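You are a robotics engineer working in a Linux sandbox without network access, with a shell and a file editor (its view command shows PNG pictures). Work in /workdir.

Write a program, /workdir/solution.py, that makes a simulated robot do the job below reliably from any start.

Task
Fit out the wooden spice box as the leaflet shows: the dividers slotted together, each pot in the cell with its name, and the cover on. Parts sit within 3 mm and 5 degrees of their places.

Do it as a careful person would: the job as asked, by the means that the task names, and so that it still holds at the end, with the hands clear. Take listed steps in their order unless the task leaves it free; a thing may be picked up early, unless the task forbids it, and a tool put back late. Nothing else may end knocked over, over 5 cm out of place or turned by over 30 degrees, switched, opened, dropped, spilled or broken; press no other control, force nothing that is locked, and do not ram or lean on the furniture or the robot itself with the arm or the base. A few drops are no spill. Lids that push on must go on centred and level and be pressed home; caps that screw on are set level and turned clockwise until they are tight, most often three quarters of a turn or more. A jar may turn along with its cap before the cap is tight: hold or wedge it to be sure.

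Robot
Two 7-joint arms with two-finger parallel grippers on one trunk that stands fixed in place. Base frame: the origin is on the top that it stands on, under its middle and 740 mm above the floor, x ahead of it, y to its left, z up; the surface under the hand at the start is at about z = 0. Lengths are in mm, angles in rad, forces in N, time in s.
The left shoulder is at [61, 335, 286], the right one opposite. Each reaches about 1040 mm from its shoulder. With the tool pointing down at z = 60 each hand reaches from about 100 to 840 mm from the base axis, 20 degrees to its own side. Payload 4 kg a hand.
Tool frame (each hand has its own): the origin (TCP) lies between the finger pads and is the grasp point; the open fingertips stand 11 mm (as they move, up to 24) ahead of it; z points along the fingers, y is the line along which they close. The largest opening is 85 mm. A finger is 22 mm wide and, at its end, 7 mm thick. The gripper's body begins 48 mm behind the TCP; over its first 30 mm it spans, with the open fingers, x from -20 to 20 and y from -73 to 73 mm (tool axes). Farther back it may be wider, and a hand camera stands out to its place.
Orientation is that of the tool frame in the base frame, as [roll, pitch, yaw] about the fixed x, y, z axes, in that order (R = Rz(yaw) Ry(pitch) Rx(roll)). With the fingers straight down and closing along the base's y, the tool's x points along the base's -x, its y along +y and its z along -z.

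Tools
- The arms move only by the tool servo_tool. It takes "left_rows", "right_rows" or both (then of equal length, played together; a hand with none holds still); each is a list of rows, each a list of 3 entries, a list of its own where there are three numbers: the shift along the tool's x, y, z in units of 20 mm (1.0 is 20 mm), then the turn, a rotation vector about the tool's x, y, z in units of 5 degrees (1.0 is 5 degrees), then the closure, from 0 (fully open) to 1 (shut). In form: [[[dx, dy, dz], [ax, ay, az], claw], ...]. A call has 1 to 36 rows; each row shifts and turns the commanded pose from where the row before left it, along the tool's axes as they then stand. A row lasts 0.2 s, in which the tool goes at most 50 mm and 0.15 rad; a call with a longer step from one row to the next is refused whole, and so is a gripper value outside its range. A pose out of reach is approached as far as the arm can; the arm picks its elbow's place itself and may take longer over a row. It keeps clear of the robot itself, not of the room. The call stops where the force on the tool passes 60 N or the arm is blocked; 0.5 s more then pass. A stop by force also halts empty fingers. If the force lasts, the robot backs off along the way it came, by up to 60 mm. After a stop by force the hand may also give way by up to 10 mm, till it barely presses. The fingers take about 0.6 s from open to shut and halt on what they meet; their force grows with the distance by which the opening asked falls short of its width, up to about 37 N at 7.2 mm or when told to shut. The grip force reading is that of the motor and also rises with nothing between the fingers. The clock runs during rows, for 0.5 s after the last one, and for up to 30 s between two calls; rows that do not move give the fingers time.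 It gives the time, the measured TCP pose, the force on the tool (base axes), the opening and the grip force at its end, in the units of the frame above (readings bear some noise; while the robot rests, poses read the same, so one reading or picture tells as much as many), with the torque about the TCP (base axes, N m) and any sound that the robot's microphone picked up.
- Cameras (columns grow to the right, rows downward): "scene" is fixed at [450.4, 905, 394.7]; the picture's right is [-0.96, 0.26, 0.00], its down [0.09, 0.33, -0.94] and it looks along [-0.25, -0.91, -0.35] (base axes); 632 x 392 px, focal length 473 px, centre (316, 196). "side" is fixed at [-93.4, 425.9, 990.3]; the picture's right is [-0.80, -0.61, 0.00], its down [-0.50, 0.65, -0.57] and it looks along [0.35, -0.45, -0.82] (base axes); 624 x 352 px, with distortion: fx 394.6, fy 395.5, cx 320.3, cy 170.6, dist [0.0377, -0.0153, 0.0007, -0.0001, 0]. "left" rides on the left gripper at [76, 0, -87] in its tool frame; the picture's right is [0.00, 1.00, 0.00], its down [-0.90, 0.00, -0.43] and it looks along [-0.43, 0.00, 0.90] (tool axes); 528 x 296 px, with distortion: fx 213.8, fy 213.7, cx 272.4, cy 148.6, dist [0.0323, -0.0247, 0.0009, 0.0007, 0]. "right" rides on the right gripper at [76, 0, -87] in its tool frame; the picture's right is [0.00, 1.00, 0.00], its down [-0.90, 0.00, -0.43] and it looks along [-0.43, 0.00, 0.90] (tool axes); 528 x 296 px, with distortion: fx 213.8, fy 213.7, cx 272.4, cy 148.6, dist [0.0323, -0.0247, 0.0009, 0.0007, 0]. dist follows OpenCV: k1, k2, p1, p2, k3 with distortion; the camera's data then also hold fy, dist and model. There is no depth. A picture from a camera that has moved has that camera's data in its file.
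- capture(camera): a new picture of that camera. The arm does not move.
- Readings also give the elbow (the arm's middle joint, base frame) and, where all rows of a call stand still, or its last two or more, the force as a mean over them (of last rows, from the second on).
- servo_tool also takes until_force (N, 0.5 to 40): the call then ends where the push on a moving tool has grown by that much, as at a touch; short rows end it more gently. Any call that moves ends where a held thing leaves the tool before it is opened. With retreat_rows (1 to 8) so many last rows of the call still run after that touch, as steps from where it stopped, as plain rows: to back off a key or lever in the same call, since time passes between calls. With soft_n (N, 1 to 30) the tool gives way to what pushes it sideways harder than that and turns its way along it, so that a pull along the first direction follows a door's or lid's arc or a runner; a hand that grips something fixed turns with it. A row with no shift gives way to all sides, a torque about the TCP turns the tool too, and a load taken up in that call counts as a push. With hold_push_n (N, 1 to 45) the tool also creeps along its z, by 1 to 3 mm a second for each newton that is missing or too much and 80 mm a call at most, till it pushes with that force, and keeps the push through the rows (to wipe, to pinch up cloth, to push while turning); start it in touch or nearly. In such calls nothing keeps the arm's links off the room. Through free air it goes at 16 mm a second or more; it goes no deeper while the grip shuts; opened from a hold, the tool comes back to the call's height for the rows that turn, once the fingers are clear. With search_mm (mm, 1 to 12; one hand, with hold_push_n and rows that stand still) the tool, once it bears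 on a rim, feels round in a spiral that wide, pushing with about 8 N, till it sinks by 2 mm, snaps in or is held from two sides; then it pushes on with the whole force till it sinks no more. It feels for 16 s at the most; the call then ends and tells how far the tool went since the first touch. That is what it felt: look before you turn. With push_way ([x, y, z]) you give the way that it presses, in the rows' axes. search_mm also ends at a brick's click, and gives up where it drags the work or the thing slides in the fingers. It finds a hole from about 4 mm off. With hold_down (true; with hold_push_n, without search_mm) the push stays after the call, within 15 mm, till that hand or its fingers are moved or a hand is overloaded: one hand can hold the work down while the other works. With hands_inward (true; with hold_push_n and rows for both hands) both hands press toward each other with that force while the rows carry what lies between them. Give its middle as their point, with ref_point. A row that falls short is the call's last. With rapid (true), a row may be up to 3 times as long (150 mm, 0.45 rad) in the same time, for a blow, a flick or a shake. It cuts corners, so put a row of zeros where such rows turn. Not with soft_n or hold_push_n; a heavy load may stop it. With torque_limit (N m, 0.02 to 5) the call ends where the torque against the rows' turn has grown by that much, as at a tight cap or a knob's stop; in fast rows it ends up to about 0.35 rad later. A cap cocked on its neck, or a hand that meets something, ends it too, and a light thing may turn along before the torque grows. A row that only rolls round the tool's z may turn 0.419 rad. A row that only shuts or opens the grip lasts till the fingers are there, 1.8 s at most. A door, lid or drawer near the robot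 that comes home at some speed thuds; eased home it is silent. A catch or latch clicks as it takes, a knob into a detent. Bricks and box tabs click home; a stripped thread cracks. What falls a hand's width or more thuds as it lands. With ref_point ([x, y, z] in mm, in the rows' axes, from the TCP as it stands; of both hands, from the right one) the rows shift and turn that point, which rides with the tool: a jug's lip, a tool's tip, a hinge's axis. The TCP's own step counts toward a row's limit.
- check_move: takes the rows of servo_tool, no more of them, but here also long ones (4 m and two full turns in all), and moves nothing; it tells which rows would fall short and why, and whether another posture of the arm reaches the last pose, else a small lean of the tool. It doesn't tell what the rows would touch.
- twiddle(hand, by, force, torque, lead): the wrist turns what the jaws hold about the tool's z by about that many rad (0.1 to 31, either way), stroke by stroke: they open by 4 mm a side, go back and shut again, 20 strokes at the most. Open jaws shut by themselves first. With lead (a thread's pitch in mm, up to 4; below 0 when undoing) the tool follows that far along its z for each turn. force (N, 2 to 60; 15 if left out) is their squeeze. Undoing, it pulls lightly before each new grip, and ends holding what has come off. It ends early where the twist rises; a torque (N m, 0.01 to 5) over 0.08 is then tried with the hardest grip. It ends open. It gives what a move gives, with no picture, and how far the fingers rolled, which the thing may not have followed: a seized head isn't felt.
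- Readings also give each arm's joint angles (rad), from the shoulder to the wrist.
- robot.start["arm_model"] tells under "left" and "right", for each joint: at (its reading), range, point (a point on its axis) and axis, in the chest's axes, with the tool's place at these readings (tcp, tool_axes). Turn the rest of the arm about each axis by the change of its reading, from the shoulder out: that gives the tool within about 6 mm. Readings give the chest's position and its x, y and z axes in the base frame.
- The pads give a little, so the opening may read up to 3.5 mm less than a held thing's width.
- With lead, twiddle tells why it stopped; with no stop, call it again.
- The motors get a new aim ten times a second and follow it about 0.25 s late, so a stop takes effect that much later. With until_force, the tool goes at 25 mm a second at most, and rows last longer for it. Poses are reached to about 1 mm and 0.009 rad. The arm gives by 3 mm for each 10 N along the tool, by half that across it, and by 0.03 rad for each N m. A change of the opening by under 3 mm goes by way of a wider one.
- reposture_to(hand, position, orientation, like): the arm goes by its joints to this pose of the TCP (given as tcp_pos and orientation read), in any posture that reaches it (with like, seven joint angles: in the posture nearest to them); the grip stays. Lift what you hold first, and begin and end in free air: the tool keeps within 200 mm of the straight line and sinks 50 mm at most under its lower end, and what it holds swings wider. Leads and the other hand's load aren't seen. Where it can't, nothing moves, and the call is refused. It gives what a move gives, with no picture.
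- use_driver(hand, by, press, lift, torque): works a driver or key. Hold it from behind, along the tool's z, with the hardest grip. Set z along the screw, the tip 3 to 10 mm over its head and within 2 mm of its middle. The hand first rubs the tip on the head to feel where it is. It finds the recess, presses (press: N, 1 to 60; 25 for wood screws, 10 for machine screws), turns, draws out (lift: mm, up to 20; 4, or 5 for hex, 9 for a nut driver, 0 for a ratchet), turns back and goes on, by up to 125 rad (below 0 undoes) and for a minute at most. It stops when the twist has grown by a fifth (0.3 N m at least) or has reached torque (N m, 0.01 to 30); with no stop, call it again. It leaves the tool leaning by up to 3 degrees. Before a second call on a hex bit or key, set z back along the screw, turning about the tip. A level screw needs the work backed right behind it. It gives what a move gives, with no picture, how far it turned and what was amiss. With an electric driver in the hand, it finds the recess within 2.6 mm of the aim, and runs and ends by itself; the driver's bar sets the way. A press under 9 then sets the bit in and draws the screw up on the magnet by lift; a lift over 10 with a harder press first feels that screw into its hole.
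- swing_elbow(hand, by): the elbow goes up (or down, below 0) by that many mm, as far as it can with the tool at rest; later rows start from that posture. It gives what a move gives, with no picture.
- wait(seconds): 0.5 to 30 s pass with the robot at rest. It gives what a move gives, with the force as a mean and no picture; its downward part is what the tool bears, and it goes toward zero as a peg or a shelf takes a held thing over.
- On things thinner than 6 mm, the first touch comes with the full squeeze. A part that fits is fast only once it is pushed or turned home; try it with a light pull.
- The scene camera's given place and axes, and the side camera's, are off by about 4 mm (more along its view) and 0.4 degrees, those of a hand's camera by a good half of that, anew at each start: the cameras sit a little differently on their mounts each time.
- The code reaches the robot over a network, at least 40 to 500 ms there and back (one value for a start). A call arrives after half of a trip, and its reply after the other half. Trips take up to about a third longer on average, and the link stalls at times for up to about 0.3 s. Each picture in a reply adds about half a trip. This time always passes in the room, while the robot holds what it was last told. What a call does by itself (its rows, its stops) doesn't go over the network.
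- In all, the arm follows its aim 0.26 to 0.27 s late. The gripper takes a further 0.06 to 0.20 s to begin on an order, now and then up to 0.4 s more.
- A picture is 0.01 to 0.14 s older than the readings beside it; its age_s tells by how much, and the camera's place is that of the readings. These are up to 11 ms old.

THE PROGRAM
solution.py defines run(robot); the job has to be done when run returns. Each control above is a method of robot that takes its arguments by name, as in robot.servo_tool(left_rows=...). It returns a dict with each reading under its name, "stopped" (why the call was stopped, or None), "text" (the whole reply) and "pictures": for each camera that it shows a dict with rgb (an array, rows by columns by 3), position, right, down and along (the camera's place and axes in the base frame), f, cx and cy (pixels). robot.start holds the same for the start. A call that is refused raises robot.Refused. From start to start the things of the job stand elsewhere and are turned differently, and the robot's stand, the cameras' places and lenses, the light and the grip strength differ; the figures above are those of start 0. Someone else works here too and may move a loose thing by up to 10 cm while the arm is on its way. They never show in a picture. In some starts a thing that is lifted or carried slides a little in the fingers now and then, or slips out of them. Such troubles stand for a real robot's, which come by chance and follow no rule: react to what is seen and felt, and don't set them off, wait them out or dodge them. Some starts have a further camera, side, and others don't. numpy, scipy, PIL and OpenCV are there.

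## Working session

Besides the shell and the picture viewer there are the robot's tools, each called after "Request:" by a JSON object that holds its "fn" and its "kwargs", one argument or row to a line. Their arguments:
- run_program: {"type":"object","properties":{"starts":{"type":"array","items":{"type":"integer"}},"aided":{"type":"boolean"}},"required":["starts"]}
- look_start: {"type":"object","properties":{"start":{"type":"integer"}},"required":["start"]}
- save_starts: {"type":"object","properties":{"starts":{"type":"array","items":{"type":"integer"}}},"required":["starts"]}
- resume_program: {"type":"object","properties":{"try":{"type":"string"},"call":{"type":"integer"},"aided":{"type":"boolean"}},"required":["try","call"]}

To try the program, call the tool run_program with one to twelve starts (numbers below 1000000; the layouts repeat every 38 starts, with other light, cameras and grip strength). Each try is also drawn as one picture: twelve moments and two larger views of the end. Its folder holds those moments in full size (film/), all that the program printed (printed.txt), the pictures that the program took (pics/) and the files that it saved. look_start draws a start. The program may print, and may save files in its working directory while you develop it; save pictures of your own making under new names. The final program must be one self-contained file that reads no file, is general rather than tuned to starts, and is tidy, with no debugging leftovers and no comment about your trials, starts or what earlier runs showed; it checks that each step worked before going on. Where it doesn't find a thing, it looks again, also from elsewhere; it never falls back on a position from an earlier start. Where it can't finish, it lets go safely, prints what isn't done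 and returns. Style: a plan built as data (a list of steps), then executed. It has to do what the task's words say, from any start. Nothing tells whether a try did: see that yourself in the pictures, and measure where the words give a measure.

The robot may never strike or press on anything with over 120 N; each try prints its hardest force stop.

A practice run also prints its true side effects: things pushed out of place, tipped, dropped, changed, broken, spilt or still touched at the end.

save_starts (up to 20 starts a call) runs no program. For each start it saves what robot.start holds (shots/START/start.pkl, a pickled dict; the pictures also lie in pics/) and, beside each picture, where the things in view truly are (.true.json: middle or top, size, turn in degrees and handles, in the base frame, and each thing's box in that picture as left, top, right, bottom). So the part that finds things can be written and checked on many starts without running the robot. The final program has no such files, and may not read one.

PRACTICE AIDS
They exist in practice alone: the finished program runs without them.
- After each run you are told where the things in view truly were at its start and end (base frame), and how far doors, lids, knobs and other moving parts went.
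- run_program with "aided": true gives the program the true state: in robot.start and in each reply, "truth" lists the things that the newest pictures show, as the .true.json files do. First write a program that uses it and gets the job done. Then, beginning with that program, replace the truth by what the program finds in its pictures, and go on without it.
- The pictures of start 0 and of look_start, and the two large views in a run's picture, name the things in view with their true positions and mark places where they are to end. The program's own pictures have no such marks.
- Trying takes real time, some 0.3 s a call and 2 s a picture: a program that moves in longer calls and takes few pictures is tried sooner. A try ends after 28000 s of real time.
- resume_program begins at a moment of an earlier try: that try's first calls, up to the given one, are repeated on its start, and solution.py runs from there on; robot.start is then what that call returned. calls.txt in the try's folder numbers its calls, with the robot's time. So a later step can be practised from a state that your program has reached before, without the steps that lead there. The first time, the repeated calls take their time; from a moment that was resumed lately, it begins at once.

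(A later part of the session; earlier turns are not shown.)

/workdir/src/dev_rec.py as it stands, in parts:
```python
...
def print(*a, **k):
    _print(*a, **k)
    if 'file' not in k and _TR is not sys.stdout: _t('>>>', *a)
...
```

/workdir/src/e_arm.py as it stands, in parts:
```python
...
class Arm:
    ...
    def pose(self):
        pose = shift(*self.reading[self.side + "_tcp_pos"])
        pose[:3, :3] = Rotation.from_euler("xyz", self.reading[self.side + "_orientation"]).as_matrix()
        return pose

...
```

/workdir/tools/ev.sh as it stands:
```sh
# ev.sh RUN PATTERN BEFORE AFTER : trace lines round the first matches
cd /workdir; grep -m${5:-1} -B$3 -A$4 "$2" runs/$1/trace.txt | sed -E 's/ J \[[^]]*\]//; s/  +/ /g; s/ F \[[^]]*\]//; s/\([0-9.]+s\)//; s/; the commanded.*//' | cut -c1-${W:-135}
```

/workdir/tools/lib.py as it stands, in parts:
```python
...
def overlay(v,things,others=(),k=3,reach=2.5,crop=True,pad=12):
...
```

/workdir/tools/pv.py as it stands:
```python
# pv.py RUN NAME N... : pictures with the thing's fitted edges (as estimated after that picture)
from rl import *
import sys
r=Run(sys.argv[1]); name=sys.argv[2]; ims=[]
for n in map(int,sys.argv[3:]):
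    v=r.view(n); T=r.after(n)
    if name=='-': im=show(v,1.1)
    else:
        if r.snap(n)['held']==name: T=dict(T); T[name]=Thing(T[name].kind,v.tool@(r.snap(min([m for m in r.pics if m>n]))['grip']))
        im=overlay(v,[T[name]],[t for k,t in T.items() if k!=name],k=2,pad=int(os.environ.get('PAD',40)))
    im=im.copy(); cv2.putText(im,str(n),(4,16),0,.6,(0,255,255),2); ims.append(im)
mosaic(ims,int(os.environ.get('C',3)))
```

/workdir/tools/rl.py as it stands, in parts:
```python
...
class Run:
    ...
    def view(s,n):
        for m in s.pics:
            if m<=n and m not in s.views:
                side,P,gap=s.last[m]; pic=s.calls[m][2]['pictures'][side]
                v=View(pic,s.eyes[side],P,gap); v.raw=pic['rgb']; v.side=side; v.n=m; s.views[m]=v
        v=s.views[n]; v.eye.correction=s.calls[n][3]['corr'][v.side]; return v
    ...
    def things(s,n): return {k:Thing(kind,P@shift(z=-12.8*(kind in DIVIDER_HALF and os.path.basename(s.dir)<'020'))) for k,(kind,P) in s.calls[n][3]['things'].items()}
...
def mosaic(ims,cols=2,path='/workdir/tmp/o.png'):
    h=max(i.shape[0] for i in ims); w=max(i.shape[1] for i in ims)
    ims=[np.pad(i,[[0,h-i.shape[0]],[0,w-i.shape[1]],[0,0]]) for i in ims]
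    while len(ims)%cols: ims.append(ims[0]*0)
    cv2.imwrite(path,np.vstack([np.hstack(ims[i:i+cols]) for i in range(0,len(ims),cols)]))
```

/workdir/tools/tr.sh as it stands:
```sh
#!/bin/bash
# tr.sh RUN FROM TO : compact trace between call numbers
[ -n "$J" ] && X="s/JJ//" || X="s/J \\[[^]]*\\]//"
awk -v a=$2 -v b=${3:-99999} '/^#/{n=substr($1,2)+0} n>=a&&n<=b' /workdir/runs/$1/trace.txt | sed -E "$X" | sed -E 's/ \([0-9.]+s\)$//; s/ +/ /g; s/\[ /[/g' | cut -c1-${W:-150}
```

View /workdir/tmp/o.png

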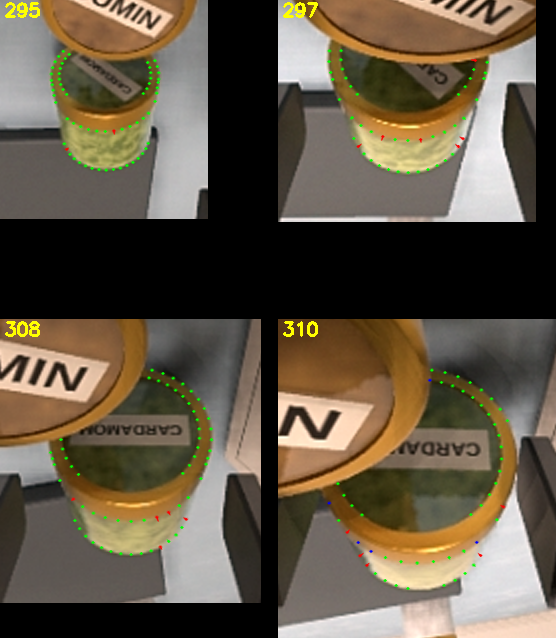

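```bash
cd /workdir; grep -n "PIC" runs/021_start44/trace.txt | head -24 | cut -c1-90; W=150 bash tools/ev.sh 021_start44 "mustard is not between" 4 1 2; W=150 bash tools/ev.sh 021_start46 "is not between" 3 1 3; W=150 bash tools/ev.sh 021_start65 "not in sight" 12 14
```

```text
6:#6 17s PIC left try_step>survey>look_out
8:#8 18s PIC left try_step>survey>look_out
11:#11 25s PIC right try_step>survey>look_out
14:#14 29s PIC right try_step>survey>look_out
16:#16 31s PIC right try_step>survey>look_out
18:#18 45s PIC right calibrate>calibrate>look_at
22:#20 49s PIC right calibrate>calibrate>look_at
26:#22 51s PIC right calibrate>calibrate>look_at
31:#25 57s PIC right calibrate>calibrate>look_at
36:#27 65s PIC right take_stock>take_stock_of_pots>look_at
38:#29 68s PIC right take_stock>take_stock_of_pots>look_at
40:#31 73s PIC right take_stock>take_stock_of_pots>look_at
42:#33 76s PIC right take_stock>take_stock_of_pots>look_at
44:#35 81s PIC right take_stock>take_stock_of_pots>look_at
46:#37 84s PIC right take_stock>take_stock_of_pots>look_at
63:#40 95s PIC left calibrate>calibrate>look_at
67:#42 98s PIC left calibrate>calibrate>look_at
71:#44 100s PIC left calibrate>calibrate>look_at
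75:#46 104s PIC left calibrate>calibrate>look_at
80:#48 110s PIC left install>pick_up>hover
86:#50 113s PIC left try_step>install>pick_up
89:#52 115s PIC left try_step>install>pick_up
94:#56 126s PIC left set_in>approach>glance
99:#59 133s PIC right approach>check_hold>side_view
#278 545s PIC right try_step>install>pick_up
 refine mustard 0.85 [ 481.6 -548.1 7. -100.9 14.8] 
#279 547s pick_up>take>set_opening r[1] [ 479.5 -560. 59.5] gap 49.8 
#280 550s install>pick_up>step r[5] [ 478.7 -559.3 90.4] gap 0.1 STOP stopped in row 5 (right hand): the held thing left the tool
>>> the mustard is not between the fingers
#281 551s carry_out>recover>step r[1] [ 478.7 -559.3 90.3] gap 58.2 
--
 refine mustard 0.81 [ 300.7 -134.3 8.5 -84.2 0. ] 
#320 638s pick_up>take>set_opening r[1] [ 301.2 -135. 64.1] gap 49.3 
#321 640s install>pick_up>step r[5] [ 302.1 -133.9 93.7] gap 38.7 
#322 641s go>travel>go r[4] [ 301.2 -135. 95.6] gap 0.0 STOP stopped in row 2 (right hand): the held thing left the tool
>>> the mustard is not between the fingers
#323 643s carry_out>recover>step r[1] [ 300.9 -135.2 95.4] gap 57.7 
 refine right divider 0.95 [157.4 146.6 24.8 133.3 0. ] 
#131 274s pick_up>take>set_opening r[1] [170.3 133. 45.1] gap 3.9 
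#132 276s install>pick_up>step r[5] [170.4 132.7 74.7] gap 0.0 STOP stopped in row 5 (right hand): the held thing left the tool
>>> the right divider is not between the fingers
#133 277s carry_out>recover>step r[1] [170.5 132.6 74.4] gap 14.9 
--
#147 312s pick_up>take>set_opening r[1] [171.3 133.3 45.5] gap 4.1 
#148 314s install>pick_up>step r[5] [171.2 133.6 75.2] gap 4.1 
#149 317s go>travel>go r[18] [240.1 0.9 120.4] gap 0.0 STOP stopped in row 8 (right hand): the held thing left the tool
>>> the right divider is not between the fingers
#150 318s carry_out>recover>step r[1] [238.6 1.9 119.7] gap 14.6 
--
#335 679s pick_up>take>set_opening r[1] [251.1 -76.4 76.2] gap 22.1 
#336 681s install>pick_up>step r[5] [251.1 -77.1 106. ] gap 22.1 
#337 683s go>travel>go r[11] [ 305.2 -182.7 156.4] gap 0.0 STOP stopped in row 7 (right hand): the held thing left the tool
>>> the cover is not between the fingers
#338 684s carry_out>recover>step r[1] [ 304.8 -182.2 156.4] gap 43.4 
#316 657s install>pick_up>slide l[5] [213.4 118.8 102.8] gap 44.4 
#317 657s PIC left try_step>install>pick_up
 refine cover 0.83 [218.1 118.5 10.8 90.6 7.7] 
#318 660s install>pick_up>feel l[9] [213.4 118.3 74. ] gap 44.4 
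#319 660s PIC left try_step>install>pick_up
 refine cover 0.82 [218. 118.6 10.7 90.6 7.7] 
#320 662s pick_up>take>set_opening l[1] [213.3 118.3 74.3] gap 22.0 
#321 664s install>pick_up>step l[5] [213.3 119.6 104.8] gap 22.0 
#322 667s go>travel>go l[11] [ 236.4 -142.5 162.3] gap 22.0 
#323 667s PIC left set_in>approach>glance
 refine box 0.42 [ 228.1 -139.7 -0. -87.3 0. ] 
 refine box 0.41 [ 228.1 -139.7 -0. -87.3 0. ] 
 ! locate Lost the box is not in sight
#324 672s go>travel>go l[12] [ 271.8 -210.2 222. ] gap 22.0 
#325 672s PIC left find>look_again>look_at
 refine box 0.27 [ 231.1 -135. -0. -87.2 0. ] 
 refine box 0.27 [ 12.9 -317.1 -0. -67.2 0. ] 
 ! locate Lost the box is not in sight
>>> the box is not in sight
#326 674s carry_out>recover>step l[1] [ 271.7 -210.3 222.1] gap 22.0 
#327 676s carry_out>recover>step l[7] [ 271.7 -210.3 222.1] gap 22.0 
#328 682s go>travel>go l[25] [439.6 563.9 162.4] gap 22.0 
#329 682s PIC left recover>set_aside>glance
 check_hold grip [ 7. -0.1 63.5 7.9 8. 89.8] 
#330 684s recover>set_aside>slide l[3] [438.4 563.7 144.4] gap 22.0 
#331 687s recover>set_aside>step l[12] [438.4 562.7 87.6] gap 22.0 
#332 692s recover>set_aside>step l[20] [439. 562.8 65. ] gap 22.0 STOP stopped in row 19 (left hand): the force on the tool changed by as much as was 
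```

```bash
cd /workdir; bash tools/tr.sh 021_start44 280 322 | grep -v "PIC\|refine box\|locate box" | cut -c1-125; cd tools; python3 pv.py 021_start65 - 323 325; cp ../tmp/o.png ../tmp/a.png; C=2 PAD=15 python3 pv.py 021_start65 box 323 325;  cp ../tmp/o.png ../tmp/b.png; python3 pv.py 021_start44 - 27 29 31 33 35 37; python3 -c "
import cv2,numpy as np
from rl import mosaic
mosaic([cv2.imread('../tmp/a.png')[:,:1056],cv2.imread('../tmp/b.png')],1,'/workdir/tmp/a.png')"
```

```text
#280 550s install>pick_up>step r[5] [478.7 -559.3 90.4] F [0.1 0.2 -0.7] gap 0.1 STOP stopped in row 5 (right hand): the held
>>> the mustard is not between the fingers
#281 551s carry_out>recover>step r[1] [478.7 -559.3 90.3] F [0. 0. -0.2] gap 58.2 
#282 553s carry_out>recover>step r[7] [479. -560.1 125.4] F [0.6 0.3 0.6] gap 58.2 
#283 556s go>travel>go r[8] [472. -596.2 153.4] F [0.7 -0.4 -0.7] gap 58.2 
#284 558s go>travel>go r[0] [471.6 -596.1 152.9] F [-0.4 0.4 -0.2] gap 58.2 
#286 561s go>travel>go r[12] [523.5 -568.4 152.5] F [0.9 0.1 0. ] gap 58.2 
#288 564s go>travel>go r[10] [515. -523.3 153.6] F [-0.8 0.1 -0.6] gap 58.2 
 search mustard at [480.4 -552.4] True [481.4 -562.2 0. -96.5 0. ]
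 plan mustard right tool [481.4 -562.2 54.2] lean 0
#290 590s go>travel>go r[4] [480.6 -561.9 152. ] F [0.8 0.8 0.1] gap 58.2 
 refine mustard 0.89 [481.3 -562.1 0. -96. 0. ]
 locate mustard [481.3 -562.1 0. -96. 0. ]
#292 593s install>pick_up>slide r[5] [480. -562.1 84.1] F [-0.3 -0.1 0.7] gap 58.2 
 refine mustard 0.93 [481.4 -562.2 0. -97. 0. ]
#294 596s install>pick_up>feel r[9] [483.2 -563.2 54.5] F [-0.1 0.4 0.6] gap 58.2 
 refine mustard 0.82 [481.1 -562.3 0. -96. 0. ]
#296 598s pick_up>take>set_opening r[1] [483.3 -563.1 55. ] F [-0.8 0.5 0.4] gap 49.1 
#297 600s install>pick_up>step r[5] [483.3 -562. 84.5] F [-0.7 0.3 -1.3] gap 49.1 
#298 604s go>travel>go r[17] [299.1 -132.9 153.7] F [0.3 0.1 -0.2] gap 49.1 
 check_hold grip [-0.4 -0.1 54.2 0.3 -0.3 -44.6]
#300 606s set_in>approach>slide r[4] [299.6 -133.4 117.9] F [0. -0.4 -1.2] gap 49.1 
#301 609s install>set_in>approach r[11] [298.3 -133.6 69.2] F [-0.2 0.7 -0.7] gap 49.1 
 check_hold grip [-0.4 -0.1 54.2 0.3 -0.3 -45.6]
#303 611s set_in>line_up>step r[2] [299.1 -134. 69. ] F [0.2 -0.1 -0.3] gap 49.1 
 check_hold grip [-0.4 -0.1 54.2 0.3 -0.3 -44.6]
 line_up height 5.8 err [0.6 0. 5.8 0.2 0.1 0.2]
#305 613s set_in>lower>step r[3] [299.1 -134. 69. ] F [0.4 0.9 -1. ] gap 49.1 
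#306 616s set_in>lower>step r[11] [300.1 -133.4 63.1] F [-0.2 0. -0.1] gap 49.1 STOP stopped in row 9 (right hand): the force
 lower True
#307 617s let_go>release>set_opening r[1] [299.3 -132.8 63.1] F [0.1 0. -1.1] gap 57.5 
#308 618s install>set_in>let_go r[5] [298.7 -133.9 125.9] F [0.1 0.2 0.2] gap 57.5 
 refine mustard 0.88 [300.5 -134.4 8.5 -84.2 0. ]
#310 623s go>travel>go r[11] [317.1 -139.7 115.4] F [-0.5 0.1 0. ] gap 57.5 
 refine mustard 0.87 [300.6 -134.4 8.5 -84.8 0. ]
 sits mustard False [0.8 1.9 -0. -0. -0. 0.6]
#312 625s carry_out>recover>step r[1] [317.2 -139.8 115.5] F [-0.6 0.5 -0.6] gap 57.5 
#313 627s carry_out>recover>step r[7] [318. -139. 125.7] F [0.5 -0.4 -0.7] gap 57.5 
 plan mustard right tool [300.6 -134.4 62.7] lean 0
#314 630s go>travel>go r[11] [300.8 -135.1 162.5] F [-0.1 -0.1 0.3] gap 57.5 
 refine mustard 0.85 [300.6 -134.4 8.5 -84.3 0. ]
 locate mustard [300.6 -134.4 8.5 -84.3 0. ]
#316 633s install>pick_up>slide r[5] [300.3 -134.4 89.5] F [0.3 -0.1 0.3] gap 57.5 
 refine mustard 0.84 [300.5 -134.2 8.5 -84.7 0. ]
#318 636s install>pick_up>feel r[8] [301.1 -135.1 63.7] F [0.2 -0.3 -0.2] gap 57.5 
 refine mustard 0.81 [300.7 -134.3 8.5 -84.2 0. ]
#320 638s pick_up>take>set_opening r[1] [301.2 -135. 64.1] F [-1.4 0.2 -0.3] gap 49.3 
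#321 640s install>pick_up>step r[5] [302.1 -133.9 93.7] F [-0.6 -1.1 0.5] gap 38.7 
#322 641s go>travel>go r[4] [301.2 -135. 95.6] F [-0.2 -1. 0.6] gap 0.0 STOP stopped in row 2 (right hand): the held thing le
>>> the mustard is not between the fingers
```

View /workdir/tmp/a.png

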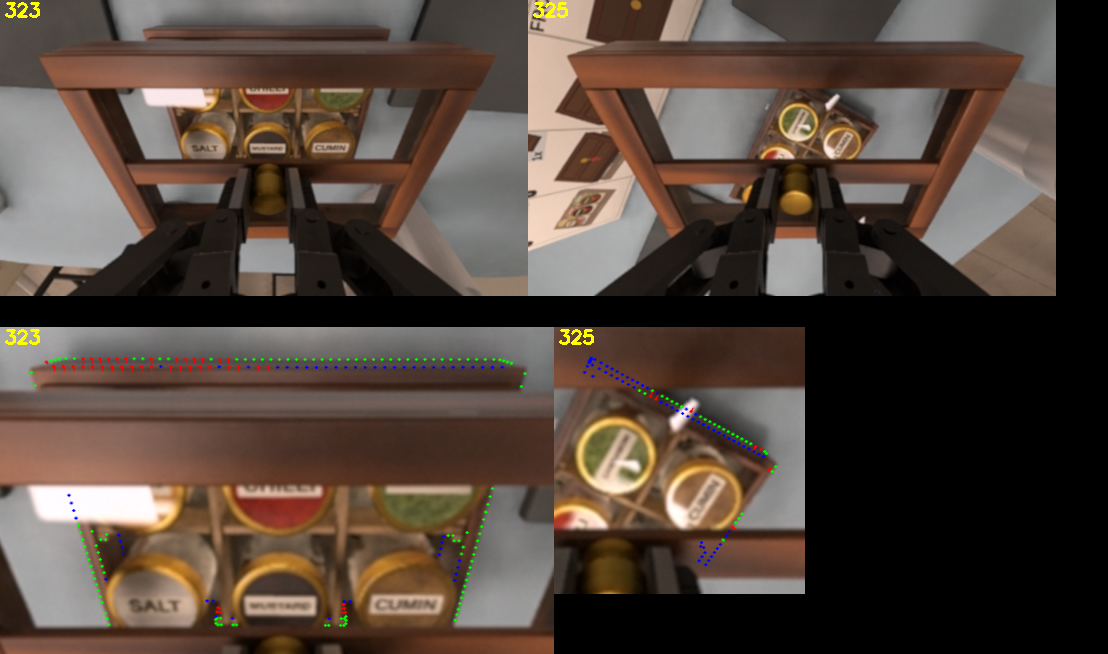

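View /workdir/tmp/o.png

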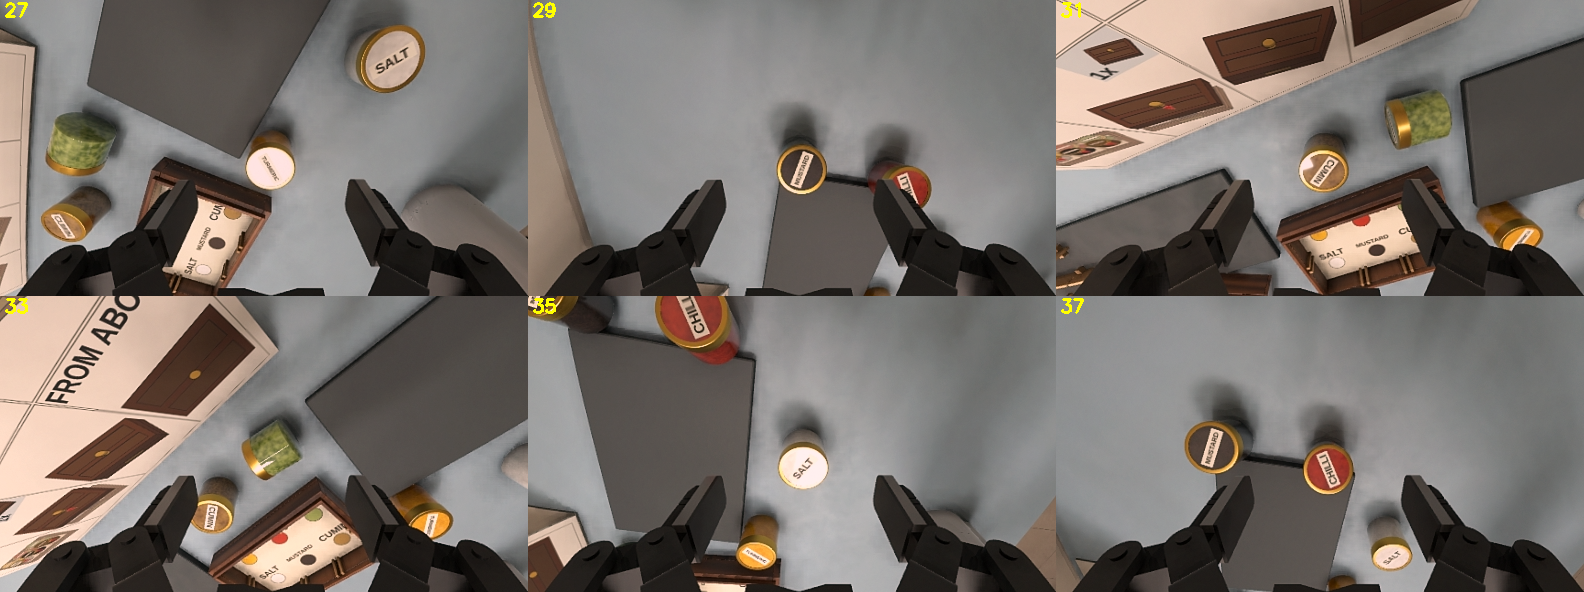

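```bash
cd /workdir; for r in runs/021_*; do echo "$r: $(awk '/plan cover/{f=1} f' $r/trace.txt | grep -E "refine box|lower |line_up |sits " | awk '{if($1=="refine")printf "%s ",$3; else if($1=="lower")printf "[%s] ",$2; else if($1=="sits") printf "sits %s %s %s %s",$3,$4,$5,$6}')"; done; for r in runs/021_*; do echo "$r: $(grep -E "^ +(lower|sits) " $r/trace.txt | awk '{if($1=="lower")printf "%s",substr($2,1,1); else if ($0 ~ /False/) printf "x "; else printf ". "}')"; done
```

```text
runs/021_start42: 0.57 0.57 0.60 0.57 0.45 0.57 [True] sits True [ 0.2 -1.4
runs/021_start44: 0.57 0.51 0.51 0.72 [True] sits True [ 0.6 -1.4
runs/021_start46: 0.49 0.15 0.59 0.31 [True] sits True [-0.6 -0.2 1.3
runs/021_start50: 0.62 0.54 0.52 0.54 [True] sits True [-0.4 0.4 1.3
runs/021_start51: 0.46 0.42 0.41 0.39 0.45 [True] sits True [-0.3 0.1 1.5
runs/021_start54: 0.52 0.49 0.55 0.57 0.61 0.60 [True] sits True [ 0.2 0.2
runs/021_start57: 0.50 0.56 0.37 0.71 0.57 0.41 [True] sits True [-0.4 -1. 1.3
runs/021_start61: 0.88 0.46 0.76 0.51 [True] sits True [-0.3 -0.3 1.3
runs/021_start65: 0.42 0.41 0.27 0.27 0.48 0.53 0.44 0.41 0.26 0.23 0.58 0.56 0.31 0.33 0.30 0.32 [True] sits True [-0.2 -1. 1.2
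runs/021_start68: 0.70 0.43 0.47 [True] sits True [ 0.5 -0.7
runs/021_start71: 0.47 0.51 0.46 0.54 0.62 0.62 [True] sits True [-0.1 -1.2 1.4
runs/021_start75: 0.47 0.38 0.60 0.68 0.43 0.69 [True] sits True [-0.1 -1.1 1.4
runs/021_start42: T. T. T. Tx T. T. T. T. T. T. . . . . . . T. 
runs/021_start44: T. T. T. T. T. T. Tx T. Tx T. T. . . . . . . T. 
runs/021_start46: T. T. T. T. T. T. T. T. T. . . . . . . T. 
runs/021_start50: T. T. T. T. T. T. T. T. T. . . . . . . T. 
runs/021_start51: T. T. T. T. T. T. T. T. Tx T. . . . . . . T. 
runs/021_start54: T. T. T. T. T. T. T. T. T. . . . . . . T. 
runs/021_start57: T. T. T. T. T. T. T. T. T. x Tx Tx Tx T. . . . . . T. 
runs/021_start61: T. T. T. T. T. T. Tx T. T. Tx T. x T. . . . . . T. 
runs/021_start65: T. T. T. T. T. T. T. T. T. . . . . . . T. 
runs/021_start68: T. T. T. T. T. T. T. T. T. . . . . . . T. 
runs/021_start71: T. T. T. T. T. T. T. T. T. . . . . . . T. 
runs/021_start75: T. T. T. T. T. T. T. T. T. . . . . . . T. 
```

```bash
cd /workdir; for s in 42 44 51 57 61; do echo == $s; grep -E "^ +(sits) |line_up" runs/021_start$s/trace.txt | grep -B1 -A0 "False" | sed -E 's/ +/ /g'; done; awk '/install the cumin/{f=1} f' runs/021_start57/trace.txt | sed -E 's/ J \[[^]]*\]//; s/  +/ /g; s/\([0-9.]+s\)//' | cut -c1-140 | head -60
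```

```text
== 42
 line_up height 5.4 err [-0.6 0.1 5.4 0.2 -0. 1. ] (1.6s)
 sits turmeric False [-2.2 1. 0. -0. -0. 0.1] (3.2s)
== 44
 line_up height 5.4 err [ 0.4 -0.1 5.4 -0.2 -0.1 0.2] (0.7s)
 sits salt False [ 1.1 2. -0. -0. -0. -0.6] (2.5s)
--
 line_up height 5.8 err [0.6 0. 5.8 0.2 0.1 0.2] (1.3s)
 sits mustard False [ 0.8 1.9 -0. -0. -0. 0.6] (2.6s)
== 51
 line_up height 5.2 err [-0.5 0.5 5.2 0. 0.1 0.4] (1.3s)
 sits cumin False [-0.6 0.9 0. 0. 0. 4.8] (2.0s)
== 57
 sits cumin True [-1.7 0.4 -0. 0. 0. 2.4] (2.5s)
 sits turmeric False [-7.1 0.3 -0. 0. 0. 0.4] (6.5s)
--
 line_up height 5.7 err [-0.5 -0.2 5.7 -0.3 0.1 -0. ] (1.2s)
 sits turmeric False [-4.9 4.3 -0. 0. 0. -0.5] (4.4s)
--
 line_up height 5.5 err [ 0.2 0.6 5.5 -0.2 0. 0.1] (0.9s)
 sits turmeric False [-5.2 0.7 -0. 0. 0. 0.5] (6.1s)
--
 line_up height 6.6 err [-0.6 0.6 6.6 -0.1 0. -0.2] (2.7s)
 sits turmeric False [-6.4 1. -0. 0. 0. -0.2] (5.3s)
== 61
 line_up height 5.2 err [ 0.1 0.4 5.2 -0.2 0.3 0.4] (0.8s)
 sits salt False [ 2.8 0.6 0. 0. -0. -0.3] (2.0s)
--
 line_up height 5.1 err [0. 0.3 5.1 0.1 0.1 0.7] (0.7s)
 sits cumin False [-0.3 2.1 0. 0. -0. 1.2] (2.4s)
--
 sits cumin True [ 0.4 0.3 0. 0. -0. 0.2] (1.2s)
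 sits turmeric False [-2.7 4.2 0. 0. -0. 4.3] (2.9s)
>>> Done: install the cumin
#276 508s go>travel>go r[6] [230.7 94.8 114.8] F [-0.1 -1. -0.3] gap 57.9 
#277 508s PIC right look_over>sits>look_at
 refine box 0.41 [179.9 15.8 0. -90.1 0. ] 
 refine box 0.41 [179.9 15.8 0. -90.1 0. ] 
 ! locate Lost the box is not in sight
#278 512s go>travel>go r[10] [170. 101.1 223. ] F [-0.3 -0.1 1.2] gap 57.9 
#279 512s PIC right find>look_again>look_at
 refine box 0.55 [184.7 12.2 0. -90. 0. ] 
 refine box 0.55 [184.7 12.1 0. -90. 0. ] 
 locate box [184.7 12.2 0. -90. 0. ] 
 refine turmeric 0.92 [216.9 84.5 8.5 -89.6 0. ] 
#280 517s go>travel>go r[10] [229.9 95.3 114.4] F [ 0.3 0. -0.1] gap 57.9 
#281 517s PIC right sits>look_again>look_at
 refine box 0.42 [180. 15.8 0. -90.1 0. ] 
 refine box 0.44 [180. 15.9 0. -90.1 0. ] 
 ! locate Lost the box is not in sight
#282 521s go>travel>go r[10] [170.5 94.8 221.1] F [-0.3 0.1 0.4] gap 57.9 
#283 521s PIC right find>look_again>look_at
 refine box 0.49 [184.7 13.4 0. -90. 0. ] 
 refine box 0.46 [184.7 13.6 0. -90. 0. ] 
 locate box [184.7 13.4 0. -90. 0. ] 
 refine turmeric 0.91 [217. 84.5 8.5 -89.6 0. ] 
 sits turmeric False [-7.1 0.3 -0. 0. 0. 0.4] 
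#284 524s carry_out>recover>step r[1] [170.5 94.9 221.4] F [-0.2 0.5 0.1] gap 57.9 
#285 526s carry_out>recover>step r[7] [170.5 94.9 221.4] F [-0.3 0.9 -0.7] gap 57.9 
 plan turmeric right tool [217. 84.5 62.7] lean 0 
#286 529s go>travel>go r[9] [217.1 85.3 163.3] F [-0.6 -0.9 0.8] gap 57.9 
#287 529s PIC right install>pick_up>hover
 refine turmeric 0.88 [216.6 84.1 8.5 -89.6 0. ] 
 locate turmeric [216.6 84.1 8.5 -89.6 0. ] 
#288 531s install>pick_up>slide r[5] [216.7 84.1 90.4] F [ 0.5 -0.4 0.7] gap 57.9 
#289 531s PIC right look_over>install>pick_up
 refine turmeric 0.93 [216.9 84.4 8.5 -89.1 0. ] 
#290 534s install>pick_up>feel r[8] [217.7 85.3 62.7] F [-0.1 0.3 -0.1] gap 57.9 
#291 534s PIC right look_over>install>pick_up
 refine turmeric 0.89 [216.6 84.6 8.5 -89.6 0. ] 
#292 537s pick_up>take>set_opening r[1] [218. 85.6 63.5] F [ 0.3 -1.2 2.6] gap 49.2 
#293 539s install>pick_up>step r[5] [217.4 85.2 93.4] F [ 0. -0.1 -0.7] gap 49.2 
#294 540s go>travel>go r[4] [217.2 77.6 154.2] F [-1.2 0.1 -0.7] gap 49.2 
#295 540s PIC right set_in>approach>glance
 refine box 0.78 [184.7 19.4 0. -90. 0. ] 
 locate box [184.7 19.4 0. -90. 0. ] 
 check_hold grip [ -0.4 0.1 54.4 -0.1 -0.2 -44.9] 
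#296 543s set_in>approach>slide r[4] [216.6 82.9 119.3] F [-0.4 0.4 -0.9] gap 49.2 
#297 546s install>set_in>approach r[11] [216.8 83.8 68.4] F [ 0. 0.1 -0.6] gap 49.2 
#298 546s PIC right set_in>line_up>glance
 refine box 0.46 [184.7 19.4 0. -90. 0. ] 
 check_hold grip [ -0.4 0.1 54.4 -0.1 -0.2 -44.4] 
#299 548s set_in>line_up>step r[2] [217.9 84.8 68.4] F [ 1.1 0.8 -0.4] gap 49.2 
#300 548s PIC right set_in>line_up>glance
 refine box 0.45 [184.7 19.4 0. -90. 0. ] 
 check_hold grip [ -0.4 0.1 54.4 -0.1 -0.2 -44.9] 
 line_up height 5.7 err [-0.5 -0.2 5.7 -0.3 0.1 -0. ] 
#301 550s set_in>lower>step r[3] [217.9 84.7 68.4] F [ 1. 0.6 -1. ] gap 49.2 
#302 552s set_in>lower>step r[11] [217.9 85.2 63.6] F [-0.7 -0.4 0.3] gap 49.2 STOP stopped in row 9 (right hand): the force on the tool cha
 lower True 
#303 553s let_go>release>set_opening r[1] [217.9 85.2 63.6] F [ 0.3 0.1 -1.1] gap 58.9 
#304 555s install>set_in>let_go r[5] [217.8 85.4 127.2] F [-0.1 -0.2 -0.1] gap 58.9 
#305 555s PIC right look_over>install>sits
```

```bash
cd /workdir/tools; cat > q.py <<'E'
from rl import *
r=Run('021_start57'); ims=[]
for n in (277,279,305):
    v=r.view(n); T=r.things(277)
    ims.append(overlay(v,[T['box']],[t for k,t in T.items() if k!='box'],k=3 if n==279 else 2,pad=10))
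print(T['box'].pose[:3,3])
mosaic(ims,2)
E
python3 q.py
```

```text
[184.91  19.02   0.02]
```

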